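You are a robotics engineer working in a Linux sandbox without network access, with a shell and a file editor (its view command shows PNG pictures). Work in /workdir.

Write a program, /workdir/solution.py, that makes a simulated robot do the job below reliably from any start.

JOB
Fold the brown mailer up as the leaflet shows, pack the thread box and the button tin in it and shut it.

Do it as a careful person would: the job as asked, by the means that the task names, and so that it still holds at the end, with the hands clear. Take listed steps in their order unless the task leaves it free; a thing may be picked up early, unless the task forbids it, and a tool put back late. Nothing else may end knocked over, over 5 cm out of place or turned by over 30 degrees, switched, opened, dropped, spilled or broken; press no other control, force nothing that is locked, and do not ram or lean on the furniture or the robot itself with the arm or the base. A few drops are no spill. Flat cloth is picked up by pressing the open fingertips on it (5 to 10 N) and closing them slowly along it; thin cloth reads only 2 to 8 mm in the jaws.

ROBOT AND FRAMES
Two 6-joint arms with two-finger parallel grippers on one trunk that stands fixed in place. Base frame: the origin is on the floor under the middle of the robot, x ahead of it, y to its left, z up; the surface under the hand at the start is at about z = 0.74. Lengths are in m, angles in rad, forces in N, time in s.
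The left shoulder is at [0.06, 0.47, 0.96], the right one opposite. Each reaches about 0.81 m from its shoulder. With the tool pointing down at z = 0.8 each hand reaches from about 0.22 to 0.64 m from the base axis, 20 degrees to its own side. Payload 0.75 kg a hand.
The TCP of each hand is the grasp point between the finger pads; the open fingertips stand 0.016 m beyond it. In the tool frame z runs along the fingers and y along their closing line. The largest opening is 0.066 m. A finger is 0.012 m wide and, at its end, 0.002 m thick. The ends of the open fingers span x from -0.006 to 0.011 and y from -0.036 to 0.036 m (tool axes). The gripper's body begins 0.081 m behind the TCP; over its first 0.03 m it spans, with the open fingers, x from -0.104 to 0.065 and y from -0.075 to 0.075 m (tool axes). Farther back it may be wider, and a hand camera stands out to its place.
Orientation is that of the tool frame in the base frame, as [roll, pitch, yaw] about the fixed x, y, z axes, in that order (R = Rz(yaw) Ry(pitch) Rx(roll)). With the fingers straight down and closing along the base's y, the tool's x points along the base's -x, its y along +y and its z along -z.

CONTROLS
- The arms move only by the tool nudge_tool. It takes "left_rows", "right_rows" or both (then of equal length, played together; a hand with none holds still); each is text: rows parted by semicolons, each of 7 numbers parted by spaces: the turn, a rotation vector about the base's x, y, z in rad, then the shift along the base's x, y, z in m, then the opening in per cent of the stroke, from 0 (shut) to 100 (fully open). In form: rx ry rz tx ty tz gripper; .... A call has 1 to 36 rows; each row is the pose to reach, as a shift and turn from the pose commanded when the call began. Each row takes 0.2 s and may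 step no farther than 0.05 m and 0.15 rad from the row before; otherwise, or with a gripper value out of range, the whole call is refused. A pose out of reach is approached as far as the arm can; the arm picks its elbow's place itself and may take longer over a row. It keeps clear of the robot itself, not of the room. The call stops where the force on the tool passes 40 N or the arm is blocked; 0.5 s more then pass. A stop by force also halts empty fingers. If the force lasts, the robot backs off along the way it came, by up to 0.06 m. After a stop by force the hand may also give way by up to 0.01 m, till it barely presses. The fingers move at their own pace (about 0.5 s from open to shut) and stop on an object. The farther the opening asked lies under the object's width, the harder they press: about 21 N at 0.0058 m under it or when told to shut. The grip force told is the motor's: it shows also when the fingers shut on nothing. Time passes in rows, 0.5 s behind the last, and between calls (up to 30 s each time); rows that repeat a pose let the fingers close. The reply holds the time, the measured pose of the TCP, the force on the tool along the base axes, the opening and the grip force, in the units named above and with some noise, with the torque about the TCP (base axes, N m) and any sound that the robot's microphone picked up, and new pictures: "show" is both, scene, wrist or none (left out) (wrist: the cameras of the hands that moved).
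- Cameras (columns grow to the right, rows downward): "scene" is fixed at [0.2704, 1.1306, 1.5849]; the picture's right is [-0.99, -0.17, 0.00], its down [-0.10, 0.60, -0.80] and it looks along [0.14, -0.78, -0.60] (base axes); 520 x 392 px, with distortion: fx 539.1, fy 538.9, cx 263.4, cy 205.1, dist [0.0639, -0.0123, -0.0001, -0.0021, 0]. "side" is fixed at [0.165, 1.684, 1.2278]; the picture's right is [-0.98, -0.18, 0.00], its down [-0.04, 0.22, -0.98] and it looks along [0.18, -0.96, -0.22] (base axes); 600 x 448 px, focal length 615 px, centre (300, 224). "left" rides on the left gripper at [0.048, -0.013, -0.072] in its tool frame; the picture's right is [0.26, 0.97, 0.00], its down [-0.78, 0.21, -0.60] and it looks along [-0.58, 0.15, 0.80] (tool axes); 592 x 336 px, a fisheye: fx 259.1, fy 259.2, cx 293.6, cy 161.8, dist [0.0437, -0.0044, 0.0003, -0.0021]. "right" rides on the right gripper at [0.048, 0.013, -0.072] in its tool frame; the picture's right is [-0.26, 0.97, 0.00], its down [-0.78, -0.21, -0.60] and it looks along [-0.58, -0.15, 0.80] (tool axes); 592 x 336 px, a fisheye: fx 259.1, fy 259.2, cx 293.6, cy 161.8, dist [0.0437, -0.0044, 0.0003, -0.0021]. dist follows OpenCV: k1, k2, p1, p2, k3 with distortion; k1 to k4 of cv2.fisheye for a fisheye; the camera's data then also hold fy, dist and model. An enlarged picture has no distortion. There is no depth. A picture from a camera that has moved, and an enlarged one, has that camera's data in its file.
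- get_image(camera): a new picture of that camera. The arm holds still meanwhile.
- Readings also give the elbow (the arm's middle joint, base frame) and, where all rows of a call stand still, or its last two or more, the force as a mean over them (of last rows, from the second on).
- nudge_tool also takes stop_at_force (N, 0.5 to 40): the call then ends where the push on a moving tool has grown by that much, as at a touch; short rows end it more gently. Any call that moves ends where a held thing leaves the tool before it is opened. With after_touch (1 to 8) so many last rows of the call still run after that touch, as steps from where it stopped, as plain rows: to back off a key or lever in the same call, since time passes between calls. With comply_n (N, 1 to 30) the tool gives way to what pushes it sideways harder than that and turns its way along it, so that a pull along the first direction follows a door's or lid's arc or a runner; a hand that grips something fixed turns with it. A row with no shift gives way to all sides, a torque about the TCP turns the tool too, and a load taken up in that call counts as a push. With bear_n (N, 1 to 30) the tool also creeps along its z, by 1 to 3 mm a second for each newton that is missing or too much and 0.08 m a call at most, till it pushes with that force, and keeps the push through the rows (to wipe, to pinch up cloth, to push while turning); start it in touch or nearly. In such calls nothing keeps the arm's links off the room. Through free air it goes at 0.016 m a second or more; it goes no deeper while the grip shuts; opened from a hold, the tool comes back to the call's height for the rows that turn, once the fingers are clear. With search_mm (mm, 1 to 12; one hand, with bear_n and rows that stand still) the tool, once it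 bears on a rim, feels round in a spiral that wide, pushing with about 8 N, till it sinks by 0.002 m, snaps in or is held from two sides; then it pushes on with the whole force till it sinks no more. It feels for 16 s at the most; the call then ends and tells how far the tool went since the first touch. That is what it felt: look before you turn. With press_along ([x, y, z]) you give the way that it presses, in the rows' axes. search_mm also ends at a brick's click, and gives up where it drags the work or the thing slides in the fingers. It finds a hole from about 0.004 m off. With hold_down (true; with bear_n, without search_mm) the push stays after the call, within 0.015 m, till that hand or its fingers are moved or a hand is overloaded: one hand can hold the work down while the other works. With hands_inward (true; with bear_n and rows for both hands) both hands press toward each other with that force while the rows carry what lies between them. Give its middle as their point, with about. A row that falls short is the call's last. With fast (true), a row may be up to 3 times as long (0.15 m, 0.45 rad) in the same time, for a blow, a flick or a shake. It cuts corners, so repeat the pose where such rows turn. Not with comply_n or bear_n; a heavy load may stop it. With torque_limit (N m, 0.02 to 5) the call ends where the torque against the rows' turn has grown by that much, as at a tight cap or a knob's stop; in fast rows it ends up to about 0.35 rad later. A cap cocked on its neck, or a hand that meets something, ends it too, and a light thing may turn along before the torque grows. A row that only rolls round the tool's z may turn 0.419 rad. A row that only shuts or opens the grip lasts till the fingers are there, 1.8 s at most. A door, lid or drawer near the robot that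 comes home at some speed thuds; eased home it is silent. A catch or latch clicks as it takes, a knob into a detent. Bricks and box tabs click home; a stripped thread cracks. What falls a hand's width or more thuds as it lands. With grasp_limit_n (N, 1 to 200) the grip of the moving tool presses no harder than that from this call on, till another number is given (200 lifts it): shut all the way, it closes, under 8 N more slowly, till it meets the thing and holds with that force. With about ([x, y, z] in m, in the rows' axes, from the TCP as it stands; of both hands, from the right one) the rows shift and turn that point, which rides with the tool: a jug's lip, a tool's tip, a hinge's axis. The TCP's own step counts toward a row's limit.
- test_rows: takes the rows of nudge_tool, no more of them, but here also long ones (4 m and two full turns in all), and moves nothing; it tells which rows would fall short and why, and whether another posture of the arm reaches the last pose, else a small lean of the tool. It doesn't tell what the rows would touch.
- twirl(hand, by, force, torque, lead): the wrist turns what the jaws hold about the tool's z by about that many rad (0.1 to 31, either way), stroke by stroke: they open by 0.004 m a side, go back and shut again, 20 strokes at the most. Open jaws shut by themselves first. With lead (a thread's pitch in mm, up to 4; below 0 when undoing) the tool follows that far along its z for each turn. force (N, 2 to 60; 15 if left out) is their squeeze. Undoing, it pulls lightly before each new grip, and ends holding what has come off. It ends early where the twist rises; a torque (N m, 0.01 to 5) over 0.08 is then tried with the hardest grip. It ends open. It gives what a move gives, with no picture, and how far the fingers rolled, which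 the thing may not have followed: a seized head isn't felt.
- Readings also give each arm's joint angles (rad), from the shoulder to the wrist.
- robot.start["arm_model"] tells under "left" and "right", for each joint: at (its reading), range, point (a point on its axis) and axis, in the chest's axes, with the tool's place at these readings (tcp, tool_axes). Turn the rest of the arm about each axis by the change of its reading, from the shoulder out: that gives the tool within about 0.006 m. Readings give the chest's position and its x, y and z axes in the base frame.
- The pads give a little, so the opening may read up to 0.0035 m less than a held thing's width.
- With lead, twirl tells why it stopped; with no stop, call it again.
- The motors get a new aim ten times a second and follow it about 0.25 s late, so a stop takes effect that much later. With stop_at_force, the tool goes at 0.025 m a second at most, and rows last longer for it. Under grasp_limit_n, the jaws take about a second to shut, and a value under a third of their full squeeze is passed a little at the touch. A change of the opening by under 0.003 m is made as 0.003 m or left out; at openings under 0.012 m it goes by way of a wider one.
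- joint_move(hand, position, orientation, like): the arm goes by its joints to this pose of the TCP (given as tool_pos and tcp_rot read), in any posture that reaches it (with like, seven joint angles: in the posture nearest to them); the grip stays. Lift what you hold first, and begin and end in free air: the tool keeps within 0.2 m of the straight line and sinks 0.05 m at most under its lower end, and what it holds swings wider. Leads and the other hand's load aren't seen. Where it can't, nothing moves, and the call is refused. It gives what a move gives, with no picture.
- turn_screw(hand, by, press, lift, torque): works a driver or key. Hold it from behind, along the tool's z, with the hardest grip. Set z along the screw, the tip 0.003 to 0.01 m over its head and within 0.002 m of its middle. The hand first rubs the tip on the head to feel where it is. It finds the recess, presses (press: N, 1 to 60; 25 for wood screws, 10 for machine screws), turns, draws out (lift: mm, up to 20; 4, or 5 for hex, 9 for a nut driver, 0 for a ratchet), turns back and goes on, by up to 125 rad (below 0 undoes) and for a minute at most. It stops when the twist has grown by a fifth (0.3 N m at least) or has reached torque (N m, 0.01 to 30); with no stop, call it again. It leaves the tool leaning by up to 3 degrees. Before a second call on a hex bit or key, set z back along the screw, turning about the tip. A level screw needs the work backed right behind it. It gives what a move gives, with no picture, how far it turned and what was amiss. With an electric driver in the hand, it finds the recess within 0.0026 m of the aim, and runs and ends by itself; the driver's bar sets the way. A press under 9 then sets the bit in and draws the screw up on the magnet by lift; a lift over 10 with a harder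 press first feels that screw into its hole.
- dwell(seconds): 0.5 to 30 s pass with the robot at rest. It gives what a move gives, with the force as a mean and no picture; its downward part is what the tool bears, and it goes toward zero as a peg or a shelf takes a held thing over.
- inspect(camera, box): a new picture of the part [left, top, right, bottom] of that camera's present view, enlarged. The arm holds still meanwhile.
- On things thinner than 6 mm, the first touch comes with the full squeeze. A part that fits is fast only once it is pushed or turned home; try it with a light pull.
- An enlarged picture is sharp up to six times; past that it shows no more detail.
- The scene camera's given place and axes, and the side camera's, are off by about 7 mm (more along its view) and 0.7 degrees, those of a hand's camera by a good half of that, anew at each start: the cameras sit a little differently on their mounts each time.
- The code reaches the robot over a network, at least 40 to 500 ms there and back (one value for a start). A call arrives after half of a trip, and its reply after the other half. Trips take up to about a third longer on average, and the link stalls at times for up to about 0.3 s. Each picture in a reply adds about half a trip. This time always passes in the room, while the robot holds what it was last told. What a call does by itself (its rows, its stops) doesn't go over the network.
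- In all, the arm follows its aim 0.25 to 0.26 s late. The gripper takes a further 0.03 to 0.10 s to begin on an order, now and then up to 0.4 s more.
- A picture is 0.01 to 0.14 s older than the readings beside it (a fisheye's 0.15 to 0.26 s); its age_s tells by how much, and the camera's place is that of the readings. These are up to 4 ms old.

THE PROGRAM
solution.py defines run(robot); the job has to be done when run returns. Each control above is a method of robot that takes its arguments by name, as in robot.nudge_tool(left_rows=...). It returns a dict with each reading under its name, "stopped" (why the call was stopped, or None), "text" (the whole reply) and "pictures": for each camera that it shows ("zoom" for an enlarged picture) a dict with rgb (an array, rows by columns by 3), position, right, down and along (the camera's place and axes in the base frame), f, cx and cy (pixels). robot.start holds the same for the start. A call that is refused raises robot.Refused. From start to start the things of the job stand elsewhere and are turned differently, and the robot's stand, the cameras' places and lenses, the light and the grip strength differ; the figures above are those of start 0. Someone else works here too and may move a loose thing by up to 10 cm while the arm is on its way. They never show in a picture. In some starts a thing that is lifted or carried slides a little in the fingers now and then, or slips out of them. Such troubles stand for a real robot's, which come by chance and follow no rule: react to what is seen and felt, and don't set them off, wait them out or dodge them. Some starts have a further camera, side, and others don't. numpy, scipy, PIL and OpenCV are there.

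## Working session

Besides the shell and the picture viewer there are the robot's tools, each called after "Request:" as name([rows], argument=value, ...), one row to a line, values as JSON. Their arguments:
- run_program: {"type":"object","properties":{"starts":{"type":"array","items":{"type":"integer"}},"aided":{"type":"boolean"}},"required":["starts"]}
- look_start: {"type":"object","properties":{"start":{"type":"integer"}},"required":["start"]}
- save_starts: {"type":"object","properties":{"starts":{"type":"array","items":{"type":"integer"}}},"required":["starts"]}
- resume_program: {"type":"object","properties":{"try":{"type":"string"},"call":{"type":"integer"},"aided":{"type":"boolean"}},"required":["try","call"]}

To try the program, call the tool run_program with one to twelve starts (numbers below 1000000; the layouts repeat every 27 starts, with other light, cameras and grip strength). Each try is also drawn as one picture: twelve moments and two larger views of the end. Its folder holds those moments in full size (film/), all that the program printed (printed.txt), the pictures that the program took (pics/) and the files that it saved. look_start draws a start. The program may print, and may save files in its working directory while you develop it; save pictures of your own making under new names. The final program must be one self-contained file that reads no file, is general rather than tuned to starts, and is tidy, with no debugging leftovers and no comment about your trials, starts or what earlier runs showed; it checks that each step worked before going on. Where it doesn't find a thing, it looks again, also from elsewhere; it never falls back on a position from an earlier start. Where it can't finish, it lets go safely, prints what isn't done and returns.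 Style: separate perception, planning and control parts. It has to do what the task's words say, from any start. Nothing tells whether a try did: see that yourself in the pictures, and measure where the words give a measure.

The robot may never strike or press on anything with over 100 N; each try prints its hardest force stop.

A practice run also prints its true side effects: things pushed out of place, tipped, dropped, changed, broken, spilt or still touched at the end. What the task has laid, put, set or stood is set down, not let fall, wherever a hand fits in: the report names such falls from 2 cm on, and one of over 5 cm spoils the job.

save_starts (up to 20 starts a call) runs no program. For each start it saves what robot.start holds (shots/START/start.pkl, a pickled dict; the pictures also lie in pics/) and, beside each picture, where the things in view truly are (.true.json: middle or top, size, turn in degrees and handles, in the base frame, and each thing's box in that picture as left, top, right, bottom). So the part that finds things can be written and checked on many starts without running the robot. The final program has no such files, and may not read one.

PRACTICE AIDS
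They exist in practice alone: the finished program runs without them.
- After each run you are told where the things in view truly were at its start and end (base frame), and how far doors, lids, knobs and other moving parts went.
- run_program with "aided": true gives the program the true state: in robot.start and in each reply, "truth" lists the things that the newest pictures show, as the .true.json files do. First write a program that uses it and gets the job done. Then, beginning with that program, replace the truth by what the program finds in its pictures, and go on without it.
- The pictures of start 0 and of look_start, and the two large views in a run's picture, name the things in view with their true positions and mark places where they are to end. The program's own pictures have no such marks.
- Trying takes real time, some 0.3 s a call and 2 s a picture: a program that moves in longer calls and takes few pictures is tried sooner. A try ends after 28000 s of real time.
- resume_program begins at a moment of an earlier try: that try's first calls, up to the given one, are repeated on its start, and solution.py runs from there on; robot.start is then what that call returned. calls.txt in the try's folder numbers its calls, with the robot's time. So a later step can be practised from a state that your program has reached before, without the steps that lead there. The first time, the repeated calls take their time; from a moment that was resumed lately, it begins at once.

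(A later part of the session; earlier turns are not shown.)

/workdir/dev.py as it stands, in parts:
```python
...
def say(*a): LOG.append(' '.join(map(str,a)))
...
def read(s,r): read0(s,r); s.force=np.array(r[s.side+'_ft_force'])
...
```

```bash
cd /workdir && cat src/c_perception.py | sed -n 1,432p
```

```text
# ---------------------------------------------------------------- perception

class Picture:
    """A camera picture with its lens; `frame` is the best known pose of the camera."""

    def __init__(self, data, frame=None):
        self.rgb = cv2.GaussianBlur(np.asarray(data["rgb"], np.float32), (0, 0), 0.6)
        self.told = pose(np.array([data["right"], data["down"], data["along"]], float).T, data["position"])
        self.told[:3, :3] = Rotation.from_matrix(self.told[:3, :3]).as_matrix()
        self.frame = self.told if frame is None else frame
        self.focal = np.array([data["f"], data.get("fy", data["f"])])
        self.centre = np.array([data["cx"], data["cy"]])
        self.model, self.dist = data.get("model"), data.get("dist")
        self.bright = self.rgb.max(2)
        self.shade = np.log(self.rgb.mean(2) + 20)
        self.warmth = self.rgb[..., 0] - self.rgb[..., 2]
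        self.light = self.rgb[..., :2].min(2)
        overexposed = np.clip((self.light - 232) / 18, 0, 1)  # where card looks pale yellow or white
        # The tint is 0 on the bluish table, about 0.2 on white and 0.55 on card.
        self.tint = np.log((self.rgb[..., 0] + 5) / (self.rgb[..., 2] + 5)) * (1 + 1.5 * overexposed)
        self.tint -= np.percentile(self.tint[self.bright >= min(70, self.bright.mean())], 15)
        self.card = np.clip((self.tint - 0.33) / 0.1, overexposed - 1, 1)
        self.hidden, self.off_table = np.zeros((2, *self.card.shape), np.uint8)

    def hide(self, parts):
        """Disregard the dark pixels on and around these convex parts of the robot."""
        near = np.zeros_like(self.hidden)
        for part in parts:
            pixels = self.project(part[(part - self.frame[:3, 3]) @ self.frame[:3, 2] > 0])
            if len(pixels):
                cv2.fillConvexPoly(near, cv2.convexHull(pixels.astype(np.int32)), 1)
        around = cv2.dilate(near, np.ones((25, 25))) & (self.card < 0.9)
        dark = self.bright < max(105, 0.55 * np.percentile(self.bright, 70))
        self.hidden |= cv2.dilate((near | around) & dark, np.ones((7, 7)))
        self.card *= 1 - self.hidden

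    def cut_off(self, table_edge):
        """Trust no card colour this side of the table's edge: its rim and the floor may be brown as well."""
        corners = np.array([(0, -0.7, 0), (0, 0.9, 0), (-0.5, 0.9, 0), (-0.5, -0.7, 0)]) + (table_edge, 0, TABLE_Z)
        ring = np.linspace(corners, np.roll(corners, -1, 0), 60, axis=1).reshape(-1, 3)
        cv2.fillPoly(self.off_table, [self.project(ring).astype(np.int32)], 1)
        self.card = np.where(self.off_table, np.minimum(self.card, 0), self.card)
        return self

    def lens(self, points):
        """Pixels of points given in the camera's axes."""
        d = self.dist
        if self.model == "fisheye":
            radius = np.maximum(np.linalg.norm(points[..., :2], axis=-1), 1e-9)
            angle = np.minimum(np.arctan2(radius, points[..., 2]), 1.5)
            a2 = angle ** 2
            bent = angle * (1 + a2 * (d[0] + a2 * (d[1] + a2 * (d[2] + a2 * d[3]))))
            xy = points[..., :2] * (bent / radius)[..., None]
        else:
            xy = np.clip(points[..., :2] / np.maximum(points[..., 2:], 1e-3), -1.5, 1.5)
            if d is not None:
                x, y, r2 = xy[..., 0], xy[..., 1], (xy ** 2).sum(-1)
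                k = 1 + r2 * (d[0] + r2 * (d[1] + r2 * d[4]))
                xy = np.stack([x * k + 2 * d[2] * x * y + d[3] * (r2 + 2 * x * x),
                               y * k + d[2] * (r2 + 2 * y * y) + 2 * d[3] * x * y], -1)
        return xy * self.focal + self.centre

    def project(self, points):
        return self.lens(apply(inverse(self.frame), points))

    def shows(self, pixels, border=3):
        height, width = self.bright.shape
        within = (pixels > border).all(-1) & (pixels < np.array([width, height]) - 1 - border).all(-1)
        if self.model == "fisheye":
            within &= np.linalg.norm(pixels - self.centre, axis=-1) < 0.485 * width
        return within


def sample(image, pixels):
    return map_coordinates(image, [pixels[..., 1], pixels[..., 0]], order=1, mode="nearest")


def image_normals(picture, view, points, tangents):
    """Pixels of points on an edge, seen through `view`, and the edge's normals there."""
    pixels = picture.lens(apply(view, points))
    along = unit(picture.lens(apply(view, points + 0.5 * MM * tangents)) - pixels)
    return pixels, np.stack([-along[:, 1], along[:, 0]], 1)


def peak_of(scores, steps):
    """Place and height of each row's highest score."""
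    rows, k = np.arange(len(scores)), scores.argmax(1).clip(1, scores.shape[1] - 2)
    before, top, after = scores[rows, k - 1], scores[rows, k], scores[rows, k + 1]
    part = np.clip(0.5 * (before - after) / np.minimum(before - 2 * top + after, -1e-6), -1, 1)
    return steps[k] + part * (steps[1] - steps[0]), top * (before > 0) * (after > 0)


MOUNT_SPREAD = np.array([0.005] * 3 + [0.004] * 3)


def find_mount(picture, mount):
    """The hand camera's place on the tool, from the open fingers in its picture.
    Returns the place and a square root of its information, or None."""
    points, tangents = finger_border()
    view = inverse(mount)
    pixels, normals = image_normals(picture, view, points, tangents)
    dark = np.minimum(picture.bright, 140)
    shifts = np.stack(np.meshgrid(*[np.arange(-36.0, 37)] * 2), -1).reshape(-1, 1, 2)
    target = pixels.copy()
    for finger in np.split(np.arange(len(points)), 2):
        at, out = pixels[finger] + shifts, 3 * normals[finger]
        target[finger] += shifts[(sample(dark, at + out) - sample(dark, at - out)).sum(1).argmax()]

    def seen(x):
        return picture.lens(apply(inverse(mount @ twist(x)), points))

    fit = least_squares(lambda x: np.r_[(seen(x) - target).ravel() / 4, x / MOUNT_SPREAD],
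                        np.zeros(6), x_scale=MOUNT_SPREAD)
    for reach in (6, 3, 2):
        pixels, normals = image_normals(picture, inverse(mount @ twist(fit.x)), points, tangents)
        steps = np.arange(-reach, reach + 0.1, 0.25)
        line = pixels[:, None] + steps[:, None] * normals[:, None]
        offset, height = peak_of(sample(picture.bright, line + normals[:, None])
                                 - sample(picture.bright, line - normals[:, None]), steps)
        good, target = height > 25, pixels + offset[:, None] * normals
        fit = least_squares(lambda x: np.r_[((seen(x) - target) * normals).sum(1)[good] / 1.2, x / MOUNT_SPREAD],
                            fit.x, x_scale=MOUNT_SPREAD, loss="soft_l1")
    if good.sum() < 55 or np.median(np.abs(fit.fun[:-6])) > 0.6:
        return None
    return mount @ twist(fit.x), np.linalg.cholesky(fit.jac.T @ fit.jac).T


BORDER, BORDER_NORMALS = blank_border()


def card_evidence(picture, points):
    pixels = picture.project(points)
    return sample(picture.card, pixels) * (sample(picture.bright, pixels) > 70) * picture.shows(pixels)


def search_blank(pictures, centre, reach, yaws):
    """Best place of the flat blank on the table near `centre`."""
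    cell, half = 3 * MM, 0.29
    steps = np.arange(-reach - half, reach + half, cell)
    grid = np.stack([*np.meshgrid(centre[0] + steps, centre[1] + steps, indexing="ij"),
                     np.full((len(steps),) * 2, TABLE_Z + CARD)], -1)
    evidence = np.mean([card_evidence(p, grid) for p in pictures], axis=0).astype(np.float32)
    size, best = int(2 * half / cell), (-1.0, None)
    for yaw in yaws:
        pattern = np.zeros((size, size), np.float32)
        for depth in (-14, -7, 7, 14):
            spots = (BORDER - depth * MM * BORDER_NORMALS) @ rot(UP * yaw).T
            np.add.at(pattern, tuple(np.round((spots[:, :2] + half) / cell).astype(int).T), np.sign(depth))
        scores = cv2.matchTemplate(evidence, pattern, cv2.TM_CCORR) / (4 * len(BORDER))
        i, j = np.unravel_index(scores.argmax(), scores.shape)
        if scores[i, j] > best[0]:
            best = scores[i, j], flat_pose(*grid[i, j, :2] + half, yaw, TABLE_Z + CARD / 2)
    return best[1]


def fit_blank(picture, mailer):
    """The camera's pose in the mailer's frame, from the flat blank's border.
    Returns the pose and its covariance (as a twist in the camera's axes), or None."""
    camera = inverse(mailer) @ picture.frame
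    tangents = np.cross(BORDER_NORMALS, UP)
    for reach in (14, 9, 5, 3, 2):
        pixels, normals = image_normals(picture, inverse(camera), BORDER, tangents)
        outward = picture.lens(apply(inverse(camera), BORDER + MM * BORDER_NORMALS)) - pixels
        normals *= np.sign((outward * normals).sum(1))[:, None]
        offset, good = find_edges(picture, pixels, normals, reach)
        good &= picture.shows(pixels)
        if good.sum() < 50:
            return None
        target = pixels + offset[:, None] * normals

        def misses(x):
            seen = picture.lens(apply(inverse(camera @ twist(x)), BORDER[good]))
            return ((seen - target[good]) * normals[good]).sum(1)

        fit = least_squares(misses, np.zeros(6), loss="cauchy", f_scale=max(0.5, reach / 6),
                            x_scale=[0.1] * 3 + [0.02] * 3)
        camera = camera @ twist(fit.x)
    if np.median(np.abs(fit.fun)) > 0.6:
        return None
    return camera, np.linalg.inv(fit.jac.T @ fit.jac + 1e-3 * np.eye(6))


def calibrate(views, blank):
    """Fit the arms' joint offsets, the cameras' mounts and the place of the blank to each hand's views,
    which are tuples of joint angles, the camera's pose and its covariance. Returns the place."""
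    slack = np.diag(np.square([0.003] * 3 + [0.0008] * 3))
    weights = {hand: [np.linalg.cholesky(np.linalg.inv(view[2] + slack)).T for view in views[hand]] for hand in views}

    def place(x):
        return blank @ flat_pose(*x[24:])

    def misses(x):
        out = [x[24:] / [0.2, 0.2, 0.2, 0.003]]
        for hand, arm in zip(views, x[:24].reshape(2, 12)):
            out += [arm[:6] / [0.012, 0.012, 0.012, 0.04, 0.04, 0.04], hand.mount_weight @ arm[6:]]
            for (joints, camera, _), weight in zip(views[hand], weights[hand]):
                tool = hand.kinematics.forward(joints + arm[:6])
                miss = inverse(place(x) @ camera) @ tool @ hand.seen_mount @ twist(arm[6:])
                out.append(weight @ np.r_[rotvec(miss[:3, :3]), miss[:3, 3]])
        return np.concatenate(out)

    fit = least_squares(misses, np.zeros(28), loss="soft_l1", f_scale=2.0, x_scale=0.01)
    for hand, arm in zip(views, fit.x[:24].reshape(2, 12)):
        hand.offsets, hand.mount = arm[:6], hand.seen_mount @ twist(arm[6:])
    return place(fit.x)


def find_table_edge(pictures):
    """The x from which the table's own colour shows, beyond its rim."""
    xs = np.arange(0.1, 0.42, 0.002)
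    grid = np.stack(np.meshgrid(xs, np.arange(-0.4, 0.55, 0.01), TABLE_Z, indexing="ij"), -1)[:, :, 0]
    counts = np.zeros(len(xs))
    for picture in pictures:
        pixels = picture.project(grid)
        tint, bright, hidden = (sample(image, pixels) for image in (picture.tint, picture.bright, picture.hidden))
        counts += (picture.shows(pixels) & (np.abs(tint) < 0.15) & (bright > 70) & (hidden == 0)).sum(1)
    return xs[np.cumsum(counts - 0.3 * np.percentile(counts, 80)).argmin()] + 0.005


def blank_has_moved(before, after, mailer):
    """Whether two pictures of one fixed camera show the blank's border in different places."""
    points = apply(mailer.frame, np.vstack([BORDER + depth * MM * BORDER_NORMALS for depth in range(-30, 31, 3)]))
    return np.mean(card_evidence(before, points) * card_evidence(after, points) < -0.5) > 0.015


GOOD_FIT, LEAST_FIT = 0.72, 0.55  # the share of a silhouette that the pictures should and must bear out
FACES = RIM + np.array([-0.5, 0.5])[:, None, None] * CARD * UP  # the panels' rims on both faces of the card


def silhouette(picture, mailer):
    """The pixels of the panels' rims on both faces, and the mask of what the mailer covers."""
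    pixels = picture.project(mailer.points(FACES, RIM_PANEL))
    mask = np.zeros(picture.card.shape, np.uint8)
    for face in np.round(16 * pixels).astype(np.int32):
        for ring in np.split(face, np.flatnonzero(np.diff(RIM_PANEL)) + 1):
            cv2.fillPoly(mask, [ring], 1, shift=4)
    return pixels, mask


def overlap(pictures, mailer):
    """How many more pixels of card than of table the mailer would cover."""
    return sum(cv2.mean(picture.card, mask)[0] * cv2.countNonZero(mask)
               for picture in pictures for mask in silhouette(picture, mailer)[1:])


def match_overlap(pictures, mailer, changed, reach):
    """A coarse fit of the mailer's place, within `reach` mm, and of the changed creases."""
    axes = np.eye(3 + len(CREASES))
    creases = axes[[3 + CREASES.index(name) for name in changed]]

    def best(changes):
        return max(changes, key=lambda change: overlap(pictures, mailer.varied(change)) - 2 * np.abs(change).sum())

    shifts, turns = np.arange(-reach, reach + 1, 35), np.arange(-reach, reach + 1, 70) / 3.5
    change = best([np.array([x, y, turn]) @ axes[:3] for x in shifts for y in shifts for turn in turns])
    for step in (16, 8, 4, 2):
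        for name, axis in zip(changed, creases) if step > 4 else ():
            others = change * (1 - axis)
            change = best([others] + [others + (angle - mailer.angles[name]) * axis for angle in range(0, 111, 10)])
        for _ in range(2):
            for axis in (axes[0], axes[1], axes[2] / 2, *creases):
                change = best([change, change - step * axis, change + step * axis])
    return mailer.varied(change)


def outer_edges(picture, mailer):
    """Where the mailer's silhouette is expected: points of the flat blank, their panels, pixels and outward normals."""
    pixels, mask = silhouette(picture, mailer)
    along = picture.project(mailer.points(FACES + 0.5 * MM * np.cross(RIM_NORMALS, UP), RIM_PANEL)) - pixels
    normals = unit(along[0, :, ::-1] * [-1, 1] + 1e-9)
    ahead, behind = (sample(mask, pixels.mean(0) + gap * normals) for gap in (4, -4))
    normals *= np.where(ahead < behind, 1, -1)[:, None]
    outer = (pixels * normals).sum(-1).argmax(0), np.arange(len(RIM))
    pixels = pixels[outer]
    free = picture.shows(pixels, 6) & (sample(picture.hidden | picture.off_table, pixels) == 0)
    free &= np.linalg.norm(along[0], axis=1) > 0.15
    free &= np.all([sample(mask, pixels + gap * normals) == 0 for gap in (2, 4)], axis=0)
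    free &= sample(mask, pixels - 2 * normals) > 0
    return FACES[outer][free], RIM_PANEL[free], pixels[free], normals[free]


def find_edges(picture, pixels, normals, reach):
    """How far along each normal card gives way to what lies behind it, and whether it does."""
    steps = np.arange(-reach, reach + 0.1, 0.5)
    line, n = pixels[:, None] + steps[:, None] * normals[:, None], normals[:, None]

    def drop(image):
        return sample(image, line - n) - sample(image, line + n)

    inside, outside = sample(picture.tint, line - 2.5 * n), sample(picture.tint, line + 2.5 * n)
    brown = (inside > 0.33) & (outside < np.minimum(inside - 0.15, 0.35))
    glaring = (sample(picture.light, line - 2.5 * n) > 212) & (inside > 0.1) & (outside < 0.22)
    strength = np.where(brown, drop(picture.warmth), 0.5 * drop(picture.light) * glaring)
    offset, height = peak_of(strength * (sample(picture.hidden, line) == 0), steps)
    return offset, height > 7


def match_edges(pictures, mailer, changed):
    """A fine fit of the mailer to the card's edges in the pictures; each camera may be a little off its pose.
    Returns the mailer and the share of its silhouette that the pictures bear out."""
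    creases = [20 if name in changed else 0.2 if name in mailer.fixed else 3 if abs(mailer.angles[name]) > 2 else 0.5
               for name in CREASES]
    spread = np.r_[30, 30, 10, creases, np.tile([0.002] * 3 + [0.0006] * 3, len(pictures))]
    size, cameras = 3 + len(CREASES), [picture.frame for picture in pictures]

    def posed(x):
        for picture, camera, slack in zip(pictures, cameras, (x * spread)[size:].reshape(-1, 6)):
            picture.frame = camera @ twist(slack)
        return mailer.varied((x * spread)[:size])

    def misses(x):
        now = posed(x)
        return np.concatenate([((picture.project(now.points(flat, panels)) - target) * normals).sum(1) / 1.2
                               for picture, (flat, panels, target, normals) in zip(pictures, matches)])

    x = np.zeros(len(spread))
    for reach in (10, 7, 4, 3, 2):
        now, matches, shown = posed(x), [], 0
        for picture in pictures:
            flat, panels, pixels, normals = outer_edges(picture, now)
            offset, found = find_edges(picture, pixels, normals, reach)
            matches.append((flat[found], panels[found], (pixels + offset[:, None] * normals)[found], normals[found]))
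            shown += len(found)
        miss = misses(x)
        slopes = np.array([misses(x + 0.001 * axis) - miss for axis in np.eye(len(x))]).T / 0.001
        step = np.zeros(len(x))
        for _ in range(6):
            weighted = slopes.T / (1 + ((miss + slopes @ step) / max(0.7, reach / 4)) ** 2)
            step = -np.linalg.solve(weighted @ slopes + np.eye(len(x)), weighted @ miss + x)
        x += step
    borne_out = (np.abs(misses(x)) < 1.2).sum() / max(shown, 60)
    return posed(x * (np.arange(len(x)) < size)), borne_out


def flap_support(pictures, mailer, name, angle):
    """With a flap at that angle, how many more points of its rim are borne out by an edge in the pictures than not."""
    mailer = Mailer(mailer.frame, {**mailer.angles, name: angle})
    rim = RIM_CUT & (RIM_PANEL == list(PANELS).index(name))
    tangents = np.cross(RIM_NORMALS[rim], UP)
    points, ahead = (mailer.points(RIM[rim] + step * tangents, RIM_PANEL[rim]) for step in (0, MM))
    support = 0.0
    for picture in pictures:
        pixels, normals = image_normals(picture, inverse(picture.frame), points, (ahead - points) / MM)
        seen = picture.shows(pixels, 5) & (sample(picture.hidden, pixels) == 0)
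        seen &= ~mailer.covers(points, picture.frame[:3, 3])
        line = pixels[seen, None] + np.arange(-3, 4)[:, None] * normals[seen, None]
        contrast = np.ptp(sample(picture.shade, line), axis=1) * (sample(picture.card, line).max(1) > 0)
        support += np.clip((contrast - 0.11) / 0.05, -1, 1).sum()
    return support


def check_flap(pictures, mailer, name):
    """A flap's angle from its own edges, which also show inside the silhouette, and how sure that is."""
    support = partial(flap_support, pictures, mailer, name)
    angle = max(range(-90 if mailer.angles["back"] > 60 else -30, 121, 3), key=support)
    if support(angle) < support(mailer.angles[name]) + 8:
        angle = mailer.angles[name]
    return angle, LEAST_FIT + (support(angle) + 10) / 130


def seek(pictures, mailer, changed):
    """A fit of the mailer, sought ever farther from what is expected, and how well the pictures bear it out."""
    changed = [name for name in CREASES if name in set(changed) - mailer.fixed]
    best = match_edges(pictures, mailer, changed)
    for reach in (0, 140):
        other = match_edges(pictures, match_overlap(pictures, mailer, changed, reach), changed)
        best = other if other[1] > best[1] + 0.02 else best
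        if best[1] > GOOD_FIT:
            break
    mailer, fit = best
    for name in set(changed) & set(FLAPS) if mailer.angles["lid"] < 60 else ():
        mailer.angles[name], sure = check_flap(pictures, mailer, name)
        fit = min(fit, sure)
    return mailer, fit


def track(pictures, mailer, changed):
    """The mailer as the pictures show it, and how well. A side that
    has been rolled in holds, unless they fit it clearly better sprung back."""
    best = seek(pictures, mailer, changed)
    for side in SIDES:
        if f"{side} outer" in set(changed) - mailer.fixed and mailer.is_rolled(side):
            held = seek(pictures, mailer.locked(side), changed)
            best = held if held[1] > best[1] - 0.1 else best
    return best


GOODS_Z = TABLE_Z + 0.003  # goods stand on the tray or on the mailer's floor
TABLE_SPOTS = np.array([(x, y, GOODS_Z) for x in np.arange(0.12, 0.68, 0.01) for y in np.arange(-0.55, 0.45, 0.01)])


def colour_patches(picture, colour):
    """For each red or blue patch, pixels along its convex border where the robot does not hide it."""
    red, green, blue = np.log(picture.rgb + 10).transpose(2, 0, 1)
    strength = {"red": (red - green - 0.8 * abs(green - blue)) / 4,
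                "blue": blue - green - 0.5 * abs(green - red)}[colour]
    strength = cv2.GaussianBlur(strength - np.median(strength[picture.card < 0]), (0, 0), 0.8) * (picture.hidden == 0)
    for least in (0.06, 0.12):  # glare makes a lid pale
        mask = cv2.morphologyEx((strength > least).astype(np.uint8), cv2.MORPH_CLOSE, np.ones((3, 3)))
        for contour in cv2.findContours(mask, cv2.RETR_EXTERNAL, cv2.CHAIN_APPROX_SIMPLE)[0]:
            hull = cv2.convexHull(contour)[:, 0]
            if cv2.contourArea(hull) > 150:
                drawn = cv2.polylines(np.zeros_like(mask), [hull], True, 1)
                border = np.argwhere(drawn > cv2.dilate(picture.hidden, np.ones((3, 3))))[::3, ::-1].astype(float)
                yield hull.mean(0), border[picture.shows(border)]


def locate(picture, good, table_edge):
    """Where a good lies flat on the table, and the share of its outline that is seen there."""
    def outline(place):
        return cv2.convexHull(picture.project(apply(flat_pose(*place, GOODS_Z), good.rims)).astype(np.float32))

    def misses(place, border):
        hull = outline(place)
        return np.array([cv2.pointPolygonTest(hull, tuple(pixel), True) for pixel in border])

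    best, pixels = (None, 0.0), picture.project(TABLE_SPOTS)
    for middle, border in colour_patches(picture, good.colour):
        gaps = np.linalg.norm(pixels - middle, axis=1)
        x, y, _ = TABLE_SPOTS[gaps.argmin()]
        if gaps.min() > 15 or len(border) < 10 or x < table_edge:
            continue
        for yaw in np.radians([1] if good.round else [1, 46, 91, 136]):
            place = (x, y, yaw)
            for scale in (5, 1):
                place = least_squares(misses, place, args=(border,), loss="cauchy", f_scale=scale, diff_step=1e-3,
                                      x_scale=(0.01, 0.01, 0.3), max_nfev=25).x
            share = 3.3 * (np.abs(misses(place, border)) < 2.5).sum() / cv2.arcLength(outline(place), True)
            best = max(best, (flat_pose(*place, GOODS_Z), share), key=lambda fit: fit[1])
    return best
```

```bash
cd /workdir && cat src/e_control.py | sed -n 1,140p; cat dev.py; cat exp_inj.py; cat e2.py; ls runs | tail -40; ls runs/102_start619
```

```text
# ---------------------------------------------------------------- control: the arms

FRICTION = np.array([3, 13, 11, 6, 8, 8]) * 1e-3  # how far each joint trails its command, rad
STIFFNESS = np.array([45, 265, 227, 10.4, 37, 10.4])  # N m a radian
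MOST_TRIM = np.array([0.08, 0.03, 0.03, 0.2, 0.08, 0.08])  # as much as some 10 N at the fingertips need
ROW_TIME = 0.2
NO_LOAD = np.zeros((0, 3))


def step_length(a, b):
    """The step between two poses, as a part of the longest that a row may take."""
    return max(np.linalg.norm((b - a)[:3, 3]) / 0.048, np.linalg.norm(rotvec(b[:3, :3] @ a[:3, :3].T)) / 0.145)


def short_steps(commands, steps):
    """The steps (for each hand a pose and a grip), with the too long ones split."""
    out = []
    for step in steps:
        parts = int(max(step_length(commands[hand], step[hand][0]) for hand in step)) + 1
        out += [{hand: (between(commands[hand], goal, (i + 1) / parts), grip) for hand, (goal, grip) in step.items()}
                for i in range(parts)]
        commands = {hand: goal for hand, (goal, _) in step.items()}
    return out


class Hand:
    """One arm. Poses given to it are true poses of the point between the fingertips."""

    def __init__(self, side, start):
        self.side = side
        self.kinematics = Kinematics(start, side)
        self.offsets, self.trim, self.heading = np.zeros(6), np.zeros(6), np.zeros(6)
        self.push, self.pushing_finger = np.zeros(3), 0
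        self.load = NO_LOAD  # points of what the hand carries
        self.read(start)
        self.aim, self.grip, self.anchored = self.joints.copy(), 100.0, False
        self.told_mount = inverse(self.kinematics.forward(self.joints)) @ Picture(start["pictures"][side]).told
        self.mount = self.seen_mount = self.told_mount
        self.mount_weight = np.diag(1 / MOUNT_SPREAD)
        self.command = self.kinematics.forward(self.joints + self.sag(self.joints))

    def read(self, reply):
        self.joints = np.array(reply[f"{self.side}_joint angles"])[Kinematics.JOINTS]
        self.width = reply[f"{self.side}_gripper_width"]
        if self.width < 0.03:  # narrower than any good
            self.load = NO_LOAD

    def tip_at(self, joints):
        return self.kinematics.forward(joints + self.offsets) @ pose(position=TIP)

    def joints_for(self, tip):
        joints = self.kinematics.solve(tip @ pose(position=-TIP))
        return None if joints is None else joints - self.offsets

    def joints_near(self, tip):
        """Joint angles for a pose; at the end of the arm's reach or by the platform, for that pose leaned a little."""
        def room(pose_):
            return min(self.margin(pose_), 10 * platform_distance(hand_points(pose_, self.grip * OPENING / 100)) - 0.04)

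        leaned = tip
        for lean in np.radians([2, 4, 6, 8]):
            if room(leaned) > 0.04:
                break
            axes = [rot(UP * way) @ [lean, 0, 0] for way in np.radians(range(0, 360, 30))]
            leaned = max((turn_about(tip[:3, 3], axis) @ tip for axis in axes), key=room)
        return self.joints_for(leaned)

    def margin(self, tip):
        return self.kinematics.margin(self.joints_for(tip))

    @property
    def tip(self):
        return self.tip_at(self.joints)

    @property
    def goal(self):
        return self.tip_at(self.aim)

    @property
    def camera(self):
        return self.kinematics.forward(self.joints + self.offsets) @ self.mount

    def parts(self):
        """Points of the convex parts of hand and forearm, as they stand."""
        elbow, _, wrist = self.kinematics.chain(self.joints)[1][2:5]
        forearm = np.linspace(elbow, wrist, 6)[:, None] + 0.04 * np.vstack([np.eye(3), -np.eye(3)])
        return hand_parts(self.tip, self.width) + [forearm.reshape(-1, 3)]

    def sag(self, joints):
        """What to add to the joints' command against their sagging under the arm's weight."""
        upper, fore = np.sin(joints[1] + self.kinematics.crook), np.sin(joints[1] + joints[2])
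        return -np.array([0, 0.012 * upper + 0.009 * fore, 0.007 * fore, 0, 0, 0])

    def strain(self, joints):
        """What to add to the joints' command so that the pushing finger exerts its push."""
        lever = self.kinematics.forward(joints)[:3, :3] @ (TIP + [0, self.pushing_finger * self.width / 2, 0])
        return self.kinematics.jacobian(joints).T @ np.r_[self.push, np.cross(lever, self.push)] / STIFFNESS

    def command_for(self, joints):
        """Take `joints` as the next aim; the pose to command for it, leading each joint by its friction."""
        slack = 0.03 if np.linalg.norm(self.push) > 3 else 0.003  # a loaded joint is slow to change its friction's sign
        self.heading = np.clip(self.heading + (joints - self.aim) / slack, -1, 1)
        self.aim = joints
        lead = self.sag(joints) + self.strain(joints) + self.trim + FRICTION * self.heading
        return self.kinematics.forward(joints + lead)

    def rows(self, steps):
        """The text of one call's rows, from pairs of a pose to command and a grip."""
        begin, self.command = self.command, steps[-1][0]
        rows = [(*rotvec(c[:3, :3] @ begin[:3, :3].T), *(c - begin)[:3, 3], grip) for c, grip in steps]
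        return ";".join(" ".join(f"{x:.6f}" for x in row) for row in rows)

    def halted(self):
        """A stop has made the measured pose the commanded one."""
        self.aim, self.command = self.joints.copy(), self.kinematics.forward(self.joints)
        self.trim, self.push = np.zeros(6), np.zeros(3)

    def correct(self, bearing, gain=0.8):
        """Trim the command by what the hand misses of its aim, except along the direction it bears on."""
        level = self.joints_for(shifted(self.goal, bearing * (bearing @ (self.tip - self.goal)[:3, 3])))
        miss = (self.aim if level is None else level) - self.joints
        overshot = (miss * self.heading < 0) & (np.abs(miss) > 0.002)
        self.heading = np.where(overshot, -np.sign(self.heading), self.heading)
        self.trim = np.clip(self.trim + gain * miss * np.where(overshot, 0.5, 1), -MOST_TRIM, MOST_TRIM)

    def row_counts(self, tips, speed):
        counts = []
        for a, b in zip([self.goal, *tips], tips):
            turn = np.linalg.norm(rotvec(b[:3, :3] @ a[:3, :3].T))
            way = max(np.linalg.norm((b - a)[:3, 3]), turn * 0.1)
            counts.append(max(1, int(np.ceil(max(way / (speed * ROW_TIME), turn / 0.1) - 0.01))))
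        return counts

    def line(self, tips, speed=0.1):
        """Joint angles, row by row, along straight lines through the poses."""
        rows = [self.joints_near(between(a, b, (k + 1) / count))
                for a, b, count in zip([self.goal, *tips], tips, self.row_counts(tips, speed)) for k in range(count)]
        if min(self.kinematics.margin(joints) for joints in rows) < 0:
            raise Failure(f"the {self.side} hand cannot reach {np.round(tips[-1][:3, 3], 3)}")
        return rows

# ---- development harness
import pickle, zlib, base64, json, traceback
np.set_printoptions(precision=1, suppress=True, linewidth=200)
class Spy:
    def __init__(s, robot, calls=0): s._r=robot; s.start=robot.start; s.Refused=robot.Refused; s.calls=calls; s.log=[]; s.obs=[]; s.truth={}; s.arms=None; s.t=0; s._t(robot.start)
    def _t(s,r):
        s.t=r.get('t',s.t)
        for t in r.get('truth',[]): s.truth[t['name'].replace('brown mailer ','')]=dict(t,call=s.calls)
    def __getattr__(s,n):
        f=getattr(s._r,n)
        def g(**kw):
            r=f(**kw); s.calls+=1; s._t(r)
            e=dict(call=s.calls,fn=n,kw={k:v for k,v in kw.items() if not k.endswith('rows')},moved=[k[:-5] for k in kw if k.endswith('rows')],r={k:v for k,v in r.items() if k!='pictures'},
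                   where=[(x.name,x.lineno) for x in traceback.extract_stack()[-8:-1]])
            if s.arms:
                e['hands']={k:dict(aim=h.aim.copy(),cmd=h.command.copy(),heading=h.heading.copy(),trim=h.trim.copy(),offsets=h.offsets.copy(),mount=h.mount.copy(),joints=h.joints.copy(),grip=h.grip) for k,h in s.arms.hands.items()}
                e['frame']=s.job.mailer.frame
            s.log.append(e)
            if r.get('heard'): say('  [%d] heard %s'%(s.calls,r['heard']))
            if r.get('stopped'): say('  [%d] %s'%(s.calls,'(left tool)' if 'left the tool' in r['stopped'] else r['stopped'][11:70]))
            return r
        return g
LOG=[]
def say(*a): LOG.append(' '.join(map(str,a)))
def checkpoint(job,name):
    A=job.arms; sp=A.robot; r=A.reply; A.robot=A.reply=None
    class P(pickle.Pickler):
        def reducer_override(s,o):
            if isinstance(o,type) and o.__name__ in CLASSES: return str,('@'+o.__name__,)
            if type(o).__name__ in CLASSES and not isinstance(o,type): return dict,(),None,None,iter([('@',type(o).__name__)]+list(o.__dict__.items()))
            return NotImplemented
    with open(f'ck_{name}.pkl','wb') as f: P(f).dump((sp.calls,job))
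    A.robot,A.reply=sp,r
CLASSES=('Job','Arms','Hand','Kinematics','Mailer','Good','Skills')
def loadobj(o,seen=None):
    seen={} if seen is None else seen
    if isinstance(o,(dict,list)) and id(o) in seen: return seen[id(o)]
    if isinstance(o,dict) and '@' in o:
        x=seen[id(o)]=object.__new__(globals()[o['@']]); x.__dict__.update({k:loadobj(v,seen) for k,v in o.items() if k!='@'}); return x
    if isinstance(o,dict): x=seen[id(o)]={}; x.update({k:loadobj(v,seen) for k,v in o.items()}); return x
    if isinstance(o,list): return [loadobj(v,seen) for v in o]
    return o
def begin(robot):
    if STATE:
        calls,o=pickle.loads(zlib.decompress(base64.b64decode(STATE))); job=loadobj(o); sp=Spy(robot,calls); job.arms.robot=sp
    else:
        sp=Spy(robot); job=Job(sp); job.cams={c:{k:v for k,v in d.items() if k!='rgb'} for c,d in robot.start['pictures'].items() if c in('scene','side')}; job.at=0
    sp.arms=job.arms; sp.job=job; return job
def sh(k): return ''.join(w[0] for w in k.split()).upper() if ' ' in k else k
TN={n:n+' wall' for n in('front','back','left outer','right outer','left inner','right inner')}
TN.update({'left top':'left wall top','right top':'right wall top','left wing':'left lid wing','right wing':'right lid wing','tuck':'tuck flap'})
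def fing(job,hand,tag=''):
    Mi=inverse(job.mailer.frame); w=hand.width/2+.0003
    f=lambda T:' '.join('(%.0f %.0f %.0f)'%tuple(p) for p in apply(Mi@T,[[0,w,0],[0,-w,0]] if w>.002 else [[0,0,0]])*1000)
    say(' ',hand.side[0],tag,f(hand.tip),'miss (%.0f %.0f %.0f)'%tuple(Mi[:3,:3]@(hand.tip-hand.goal)[:3,3]*1000),'w%.1f'%(hand.width*1000),'F(%.0f %.0f %.0f)'%tuple(Mi[:3,:3]@hand.force))
def zoom(job,c,half=.24,at=(0,0,.05)):
    p=Picture(dict(job.cams[c],rgb=np.zeros((4,4,3)))); P=apply(job.mailer.frame,at); px=p.project(P); r=p.focal[0]*half/np.linalg.norm(P-p.frame[:3,3])
    W,H=(520,392) if c=='scene' else (600,448)
    b=[int(max(0,px[0]-r)),int(max(0,px[1]-r*.75)),int(min(W,px[0]+r)),int(min(H,px[1]+r*.75))]
    return job.arms.robot.inspect(camera=c,box=b)['pictures']['zoom']
def fresh(job,c0): return {k:t for k,t in job.arms.robot.truth.items() if t['call']>c0}
def angles_of(T): return {n:T[TN.get(n,n)]['now'] for n in PANELS if TN.get(n,n) in T}
def line(T,only=None):
    m=T.get('brown mailer')
    return ('(%.0f %.0f %.0f y%.0f t%.0f) '%(*np.array(m['centre'])*1000,m['yaw']+90,m['tilt']) if m else '(?) ')+' '.join('%s=%.0f'%(sh(n),a) for n,a in angles_of(T).items() if (only is None and abs(a)>2) or (only and only(n,a)))
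def snap(job,cams=('side','scene'),half=.17,at=(0,0,.05),tag=''):
    c0=job.arms.robot.calls
    for c in cams:
        if c in job.cams: zoom(job,c,half,at)
    say('  S[%d]'%job.arms.robot.calls,tag,line(fresh(job,c0)))
def jpeg(a): return cv2.imencode('.png',np.asarray(a,np.uint8))[1].tobytes()
look0=Arms.look
def look(self,hand):
    name=hand.side
    raw={}; P=Picture.__init__
    def init(s,data,frame=None): raw.update(data); P(s,data,frame)
    Picture.__init__=init
    try: p=look0(self,hand)
    finally: Picture.__init__=P
    p.raw=dict(raw,rgb=jpeg(raw['rgb']),name=name); return p
Arms.look=look
def record(job,pictures,kind,changed,T):
    sp=job.arms.robot
    sp.obs.append(dict(call=sp.calls,kind=kind,changed=changed,step=job.at,frame=job.mailer.frame.copy(),angles=dict(job.mailer.angles),fixed=set(job.mailer.fixed),truth=T,holder=job.holder and job.holder.side,
        pics=[(p.raw,p.frame) for p in pictures],hands={k:(h.joints.copy(),h.width,h.offsets) for k,h in job.arms.hands.items()}))
def since(job,n):
    sp=job.arms.robot; return fresh(job,[e['call'] for e in sp.log if e['fn']=='get_image'][-n]-1)
measure0,note0,recover0,track0,locate0=Job.measure,Job.note,Job.recover,track,locate
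LAST={}
def track(*a): LAST['t']=track0(*a); return LAST['t']
def measure(job,pictures,changed,enough):
    sp=job.arms.robot; T=since(job,len(pictures)); record(job,pictures,'mailer',changed,T); old=dict(job.mailer.angles)
    ok=measure0(job,pictures,changed,enough); m,q=LAST['t']; t=T.get('brown mailer'); A=angles_of(T); yaw=np.degrees(rotvec(m.frame[:3,:3])[2]); few=len(changed)<9
    say(' O[%d] q%.2f (%.0f %.0f y%.0f)'%(sp.calls,q,*m.frame[:2,3]*1000,yaw),'d(%.0f %.0f %.0f)'%(*(m.frame[:2,3]-t['centre'][:2])*1000,yaw-t['yaw']-90) if t else '','t%.0f'%t['tilt'] if t and t['tilt']>2 else '',
        ' '.join('%s=%.0f/%s'%(sh(n),a,'%.0f'%A[n] if n in A else '?') for n,a in m.angles.items() if (few and n in changed) or abs(a-old[n])>4 or abs(a-A.get(n,a))>5))
    return ok
def note(job,good,pictures):
    ok=q=note0(job,good,pictures); T=since(job,len(pictures)); record(job,pictures,'good',good.name,T); t=T.get(good.name); f=good.frame
    say(' G[%d]'%job.arms.robot.calls,good.name,'q%.2f'%q,'' if good.frame is None else 'uv(%.0f %.0f)'%tuple(job.place_in_mailer(good)[:2]),
        '' if t is None else 'z%.0f t%.0f'%(t['centre'][2]*1000,t['tilt']),'' if t is None or f is None else 'd(%.0f %.0f %.0f)'%(*(f[:2,3]-t['centre'][:2])*1000,0 if good.round else (np.degrees(rotvec(f[:3,:3])[2])-t['yaw']+90)%180-90))
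    return ok
def trouble(e): return '%s %s'%(str(e)[:90],' '.join('%s:%d'%(f.name,f.lineno) for f in traceback.extract_tb(e.__traceback__)[1:] if f.name not in('play','move','follow','line')))
def recover(job,changed):
    import sys; e=sys._getframe(1).f_locals.get('trouble'); say(' RECOVER[%d]'%job.arms.robot.calls,trouble(e) if isinstance(e,Exception) else e)
    if STRICT: raise RuntimeError('strict')
    recover0(job,changed)
STRICT=False
Job.measure,Job.note,Job.recover=measure,note,recover
read0=Hand.read
def read(s,r): read0(s,r); s.force=np.array(r[s.side+'_ft_force'])
Hand.read=read
Skills.wing_scale=dict.fromkeys(SIDES,1.); Skills.swept_ears=set(); Job.tab_heard=False; Hand.anchored=True; Mailer.fixed=set()
def tell(n):
    f=getattr(Skills,n)
    def g(s,*a,**k): say('  >',n,'[%d]'%s.arms.robot.calls); return f(s,*a,**k)
    setattr(Skills,n,g)
for n in ('catch_side','hold_ear','loosen_side','lay_wing_back','drag','put_back'): tell(n)
def go(job,last=99):
    if job.places is None: job.survey(); job.observe()
    S=job.steps()
    for k,s in enumerate(S):
        if job.at<=k<=last:
            job.at=k; checkpoint(job,'%02d'%k); say('#%d [%d] t%.0f %s'%(k,job.arms.robot.calls,job.arms.robot.t,s[0])); job.carry_out(s); job.at=k+1
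    if last==99: job.clear_hands()
def run(robot):
    job=begin(robot); out='DONE'
    try: experiment(job)
    except Exception as e: out='FAILURE %s %s'%(type(e).__name__,trouble(e)); say(out)
    checkpoint(job,'end'); pickle.dump(job.arms.robot.log,open('log.pkl','wb')); pickle.dump(job.arms.robot.obs,open('obs.pkl','wb'))
    open('say.txt','w').write('\n'.join(LOG)+'\n'); print('step',job.at,out[:200])
def experiment(job):
    import sys
    counts=COUNTS
    rng=np.random.default_rng(int(abs(job.arms.left.joints.sum()*1e6+job.arms.right.joints.sum()*1e5))+SEED)
    w=np.array([3,2,3,3,.7,.7,.7,.7,1.5,3,1.5,3,.5,.3,.5,1,1,1,1.5,.3])
    plan={int(k):int(rng.integers(counts[k])) for k in rng.choice(20,3,replace=False,p=w/w.sum())}
    say('plan',plan); play0=Arms.play
    def play(self,paths,grips=None,**o):
        names=[f.name for f in traceback.extract_stack()]
        if job.places is not None and job.at in plan and 'travel' not in names and 'recover' not in names:
            plan[job.at]-=1
            if plan[job.at]<0:
                del plan[job.at]; n=max(len(p) for p in paths.values()); m=int(rng.integers(n))+1
                play0(self,{h:p[:m] for h,p in paths.items()},None if grips is None else grips[:m],**o)
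                self.give_up('injected %d/%d'%(m,n))
        return play0(self,paths,grips,**o)
    Arms.play=play
    go(job); snap(job)
COUNTS=[35, 7, 25, 10, 13, 6, 12, 5, 10, 21, 24, 15, 16, 3, 14, 20, 13, 13, 6, 6]; SEED=1
def experiment(job):
    import sys
    counts=COUNTS
    rng=np.random.default_rng(int(abs(job.arms.left.joints.sum()*1e6+job.arms.right.joints.sum()*1e5))+SEED)
    w=np.array([3,2,3,3,.7,.7,.7,.7,1.5,3,1.5,3,.5,.3,.5,1,1,1,1.5,.3])
    plan={int(k):int(rng.integers(counts[k])) for k in rng.choice(20,3,replace=False,p=w/w.sum())}
    say('plan',plan); play0=Arms.play
    def play(self,paths,grips=None,**o):
        names=[f.name for f in traceback.extract_stack()]
        if job.places is not None and job.at in plan and 'travel' not in names and 'recover' not in names:
            plan[job.at]-=1
            if plan[job.at]<0:
                del plan[job.at]; n=max(len(p) for p in paths.values()); m=int(rng.integers(n))+1
                play0(self,{h:p[:m] for h,p in paths.items()},None if grips is None else grips[:m],**o)
                self.give_up('injected %d/%d'%(m,n))
        return play0(self,paths,grips,**o)
    Arms.play=play
    go(job); snap(job)
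090_start842
090_start844
090_start846
090_start848
090_start850
090_start852
090_start854
090_start856
090_start860
090_start862
091_start856
092_start856
093_start856
094_start856
095_start544
096_start547
097_start548
098_start548
099_start548
100_start548
101_start600
101_start601
101_start602
101_start603
101_start604
101_start605
101_start606
101_start607
101_start608
101_start609
102_start610
102_start611
102_start612
102_start613
102_start614
102_start615
102_start616
102_start617
102_start618
102_start619
calls.txt
ck_00.pkl
ck_01.pkl
ck_02.pkl
ck_03.pkl
ck_04.pkl
ck_05.pkl
ck_06.pkl
ck_07.pkl
ck_08.pkl
ck_09.pkl
ck_10.pkl
ck_11.pkl
ck_12.pkl
ck_13.pkl
ck_14.pkl
ck_15.pkl
ck_end.pkl
film
film.png
log.pkl
obs.pkl
pics
printed.txt
say.txt
solution.py
```

```bash
cd /workdir && sed -n '/^#8 /,/^#13 /p' runs/102_start619/say.txt | cut -c1-220; sed -n 140,279p src/e_control.py
```

```text
#8 [276] t567 raise the right side
 O[288] q0.93 (371 218 y-0) d(-7 3 1)  RO=50/?
#9 [288] t591 roll the right side in
 O[292] q0.97 (356 93 y0) d(-6 4 0)  
 O[299] q0.99 (354 94 y-0) d(-7 5 -0)  back=89/89
  > loosen_side [306]
 RECOVER[307] injected 5/6 roll_side:2020 squeeze_side:1640 give_up:1239
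 O[319] q0.98 (356 97 y1) d(-6 2 0)  front=89/? back=90/? RO=90/90 RT=84/70 RI=96/108 RFE=90/90
#10 [319] t662 raise the left side
 O[328] q0.99 (357 94 y1) d(-6 2 1)  RT=84/70 RI=96/107
  > lay_wing_back [328]
 O[346] q0.53 (361 99 y2) d(-5 7 0)  LO=52/? LW=0/7 RO=90/76 RT=84/46 RI=96/74
 O[348] q0.67 (361 96 y2) d(-5 4 0)  LO=50/49 LFE=85/90 LW=1/7 RO=90/76 RT=84/46 RI=96/74
 O[350] q0.70 (359 95 y2) d(-7 3 0)  LO=50/49 LFE=85/90 LW=1/7 RO=90/76 RT=84/46 RI=96/74
#11 [350] t722 roll the left side in
  [359] heard click
 O[369] q0.61 (358 91 y3) d(-8 1 1)  LO=90/? LT=84/84 LI=96/95 LFE=90/89 LW=1/7 RO=90/77 RT=84/46 RI=96/74
 O[371] q0.69 (359 92 y3) d(-7 2 1)  LO=90/? LT=84/84 LI=96/95 LFE=90/89 LW=1/7 RO=90/77 RT=84/46 RI=96/74
 O[373] q0.71 (358 91 y3) d(-8 1 1)  LO=90/? LT=84/84 LI=96/95 LFE=90/89 LW=2/7 RO=90/77 RT=84/46 RI=96/74
#12 [373] t778 pack the thread box
 O[380] q0.71 (355 56 y6) d(-6 3 1)  RO=90/51 RT=84/50 RI=96/64
 O[384] q0.72 (355 56 y6) d(-6 3 1)  RO=90/51 RT=84/50 RI=96/64
 O[388] q0.77 (355 56 y6) d(-6 3 1)  RO=90/51 RT=84/50 RI=96/64
 G[391] thread box q0.55 uv(7 -240) z753 t0 d(-4 2 -0)
 G[393] thread box q1.08 uv(5 -241) z753 t0 d(-5 2 0)
 G[396] thread box q1.05 uv(6 -240) z753 t0 d(-5 3 -0)
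 O[404] q0.70 (354 56 y5) d(-7 3 0)  RO=90/51 RT=84/50 RI=96/64
 O[406] q0.79 (354 56 y6) d(-7 3 1)  RO=90/51 RT=84/50 RI=96/64
 O[421] q0.76 (355 54 y6) d(-6 3 -0)  RO=90/40 RT=84/52 RI=96/63
 G[421] thread box q1.08 uv(-1 -27) z752 t0 d(-6 1 1)
#13 [421] t888 make room for the button tin
        return rows

    def swing(self, postures):
        """Joint angles, row by row, on the joints' direct ways through the postures."""
        rows = []
        for a, b in zip([self.aim] + postures, postures):
            rates = [self.kinematics.jacobian(joints) @ (b - a) for joints in np.linspace(a, b, 5)]
            count = int(max(max(np.linalg.norm(r[:3]) / 0.033, np.linalg.norm(r[3:]) / 0.11) for r in rates)) + 1
            rows += list(np.linspace(a, b, count + 1)[1:])
        return rows


class Arms:
    """Both arms and the cameras."""

    def __init__(self, robot):
        self.robot = robot
        self.hands = {side: Hand(side, robot.start) for side in SIDES}
        self.left, self.right = self.hands["left"], self.hands["right"]
        self.reply, self.clicks = None, 0

    def call(self, control, **arguments):
        """Use one of the robot's moving controls and take in its readings."""
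        try:
            self.reply = getattr(self.robot, control)(**arguments)
        except self.robot.Refused as refusal:
            raise Stopped(f"a move was refused: {refusal}") from refusal
        self.clicks += "click" in (self.reply.get("heard") or "")
        for hand in self.hands.values():
            hand.read(self.reply)

    def anchor(self, hand, command=None):
        """Make the commanded pose known by giving it outright; where that is refused, the measured one has to do."""
        command = hand.command_for(hand.aim) if command is None else command
        hand.command, hand.anchored = hand.kinematics.forward(hand.joints), False
        with suppress(Stopped):
            self.call("joint_move", hand=hand.side, position=command[:3, 3].tolist(),
                      orientation=Rotation.from_matrix(command[:3, :3]).as_euler("xyz").tolist(),
                      like=np.insert(hand.joints, 2, 0.0).tolist())
            hand.anchored = not self.reply["stopped"]
            hand.command = command if hand.anchored else hand.kinematics.forward(hand.joints)

    def give_up(self, reason):
        """A stop has reset both hands' commands."""
        for hand in self.hands.values():
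            hand.halted()
            self.anchor(hand)
        raise Stopped(reason)

    def play(self, paths, grips=None, **options):
        """Run rows of joint angles; `paths` maps hands to their rows, `grips` gives a grip for each row."""
        steps = []
        for k in range(max(len(path) for path in paths.values())):
            for hand in paths if grips is not None else ():
                hand.grip = grips[k]
            steps.append({hand: (hand.command_for(path[min(k, len(path) - 1)]), hand.grip)
                          for hand, path in paths.items()})
        while steps:
            steps = short_steps({hand: hand.command for hand in steps[0]}, steps)
            rows = {f"{hand.side}_rows": hand.rows([step[hand] for step in steps[:36]]) for hand in steps[0]}
            self.call("nudge_tool", **rows, **options)
            stopped, done = self.reply["stopped"] or "", 36
            if "left the tool" in stopped:
                done = int(stopped.split("row ")[1].split()[0])
                steps = self.take_up(steps, done)
            elif stopped or "out of reach" in self.reply["text"]:
                self.give_up(stopped or "a hand could not follow its way")
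            else:
                steps = steps[done:]

    def take_up(self, steps, done):
        """Card that slides between the fingers stops a call and resets both hands' commands: restore
        them, and give the steps that remain."""
        idle = {hand: (hand.command, hand.grip) for hand in self.hands.values() if hand not in steps[0]}
        for hand in idle:
            self.anchor(hand, hand.kinematics.forward(hand.joints))
        for hand, (command, _) in steps[done - 1].items():
            self.anchor(hand, command)
        return [{**step, **idle} for step in steps[done:] or steps[-1:]]

    def move(self, hand, *tips, speed=0.1, widths=None, **options):
        """Go along straight lines through the poses, with the fingers `widths` apart at them."""
        grips = None
        if widths is not None:
            ends = np.cumsum([0, *hand.row_counts(tips, speed)])
            at_ends = [hand.grip, *(100 * np.array(widths) / OPENING)]
            grips = np.interp(np.arange(ends[-1]) + 1, ends, at_ends).clip(0, 100)
        self.play({hand: hand.line(tips, speed)}, grips, **options)

    def move_together(self, tips, speed):
        """Take hands along straight lines to their poses, in step."""
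        count = max(hand.row_counts([tip], speed)[0] for hand, tip in tips.items())
        self.play({hand: hand.line([between(hand.goal, tip, (k + 1) / count) for k in range(count)], 2 * speed)
                   for hand, tip in tips.items()})

    def other(self, hand):
        return self.right if hand is self.left else self.left

    def travel(self, hand, tip, mailer):
        """Go to a pose through free air."""
        hand.trim, hand.push = np.zeros(6), np.zeros(3)
        self.play({hand: hand.swing(plan_travel(hand, tip, mailer, self.other(hand)))})
        if not hand.anchored or np.linalg.norm((hand.tip - hand.goal)[:3, 3]) > 0.014:
            self.anchor(hand)

    def set_grip(self, hand, width, **options):
        hand.grip = float(np.clip(100 * width / OPENING, 0, 100))
        self.play({hand: [hand.aim] * 3}, **options)

    def settle(self, hand, bearing=np.zeros(3)):
        """Trim the command until the hand is where it is aimed, except along the direction it bears on."""
        for _ in range(2):
            miss = (hand.tip - hand.goal)[:3, 3]
            if np.linalg.norm(miss - bearing * (bearing @ miss)) < 2 * MM:
                break
            hand.correct(bearing)
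            self.play({hand: [hand.aim]})

    def press(self, hand, force, finger=0, aside=0):
        """Bear down where the hand stands with about that force, and push with the vector `aside`."""
        hand.push, hand.pushing_finger = aside - UP * force, finger
        hand.heading = np.clip(hand.strain(hand.aim) / FRICTION, -1, 1)
        self.play({hand: [hand.aim] * 2})

    def wait(self, seconds):
        self.call("dwell", seconds=seconds)
        if self.reply["stopped"]:
            self.give_up(self.reply["stopped"])

    def look(self, hand):
        picture = Picture(self.robot.get_image(camera=hand.side)["pictures"][hand.side], hand.camera)
        picture.hide(hand.parts()[:2] + self.other(hand).parts())
        return picture

    def look_over_scene(self):
        picture = Picture(self.robot.get_image(camera="scene")["pictures"]["scene"])
        picture.hide(self.left.parts() + self.right.parts())
        return picture
```

```bash
cd /workdir && cat > t_click.py <<'E'
import glob,re
tot=0;no=[]
for f in sorted(glob.glob('runs/*/say.txt')):
    n=int(f.split('/')[1][:3])
    if n<60: continue
    L=open(f).read().split('\n')
    idx=[i for i,l in enumerate(L) if l.startswith('#')]
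    for a,b in zip(idx,idx[1:]):
        if 'roll the' in L[a]:
            tot+=1
            seg=L[a:b]
            if not any('heard' in l and 'click' in l for l in seg):
                no.append((f,L[a],len(seg)))
print(tot,len(no))
for x in no: print(x)
E
python3 t_click.py; grep -h heard runs/10*/say.txt | sed 's/.*heard//' | sort | uniq -c
```

```text
191 3
('runs/060_start1/say.txt', '#9 [301] t571 roll the right side in', 11)
('runs/101_start604/say.txt', '#11 [399] t703 roll the left side in', 8)
('runs/102_start619/say.txt', '#9 [288] t591 roll the right side in', 6)
     36  click
```

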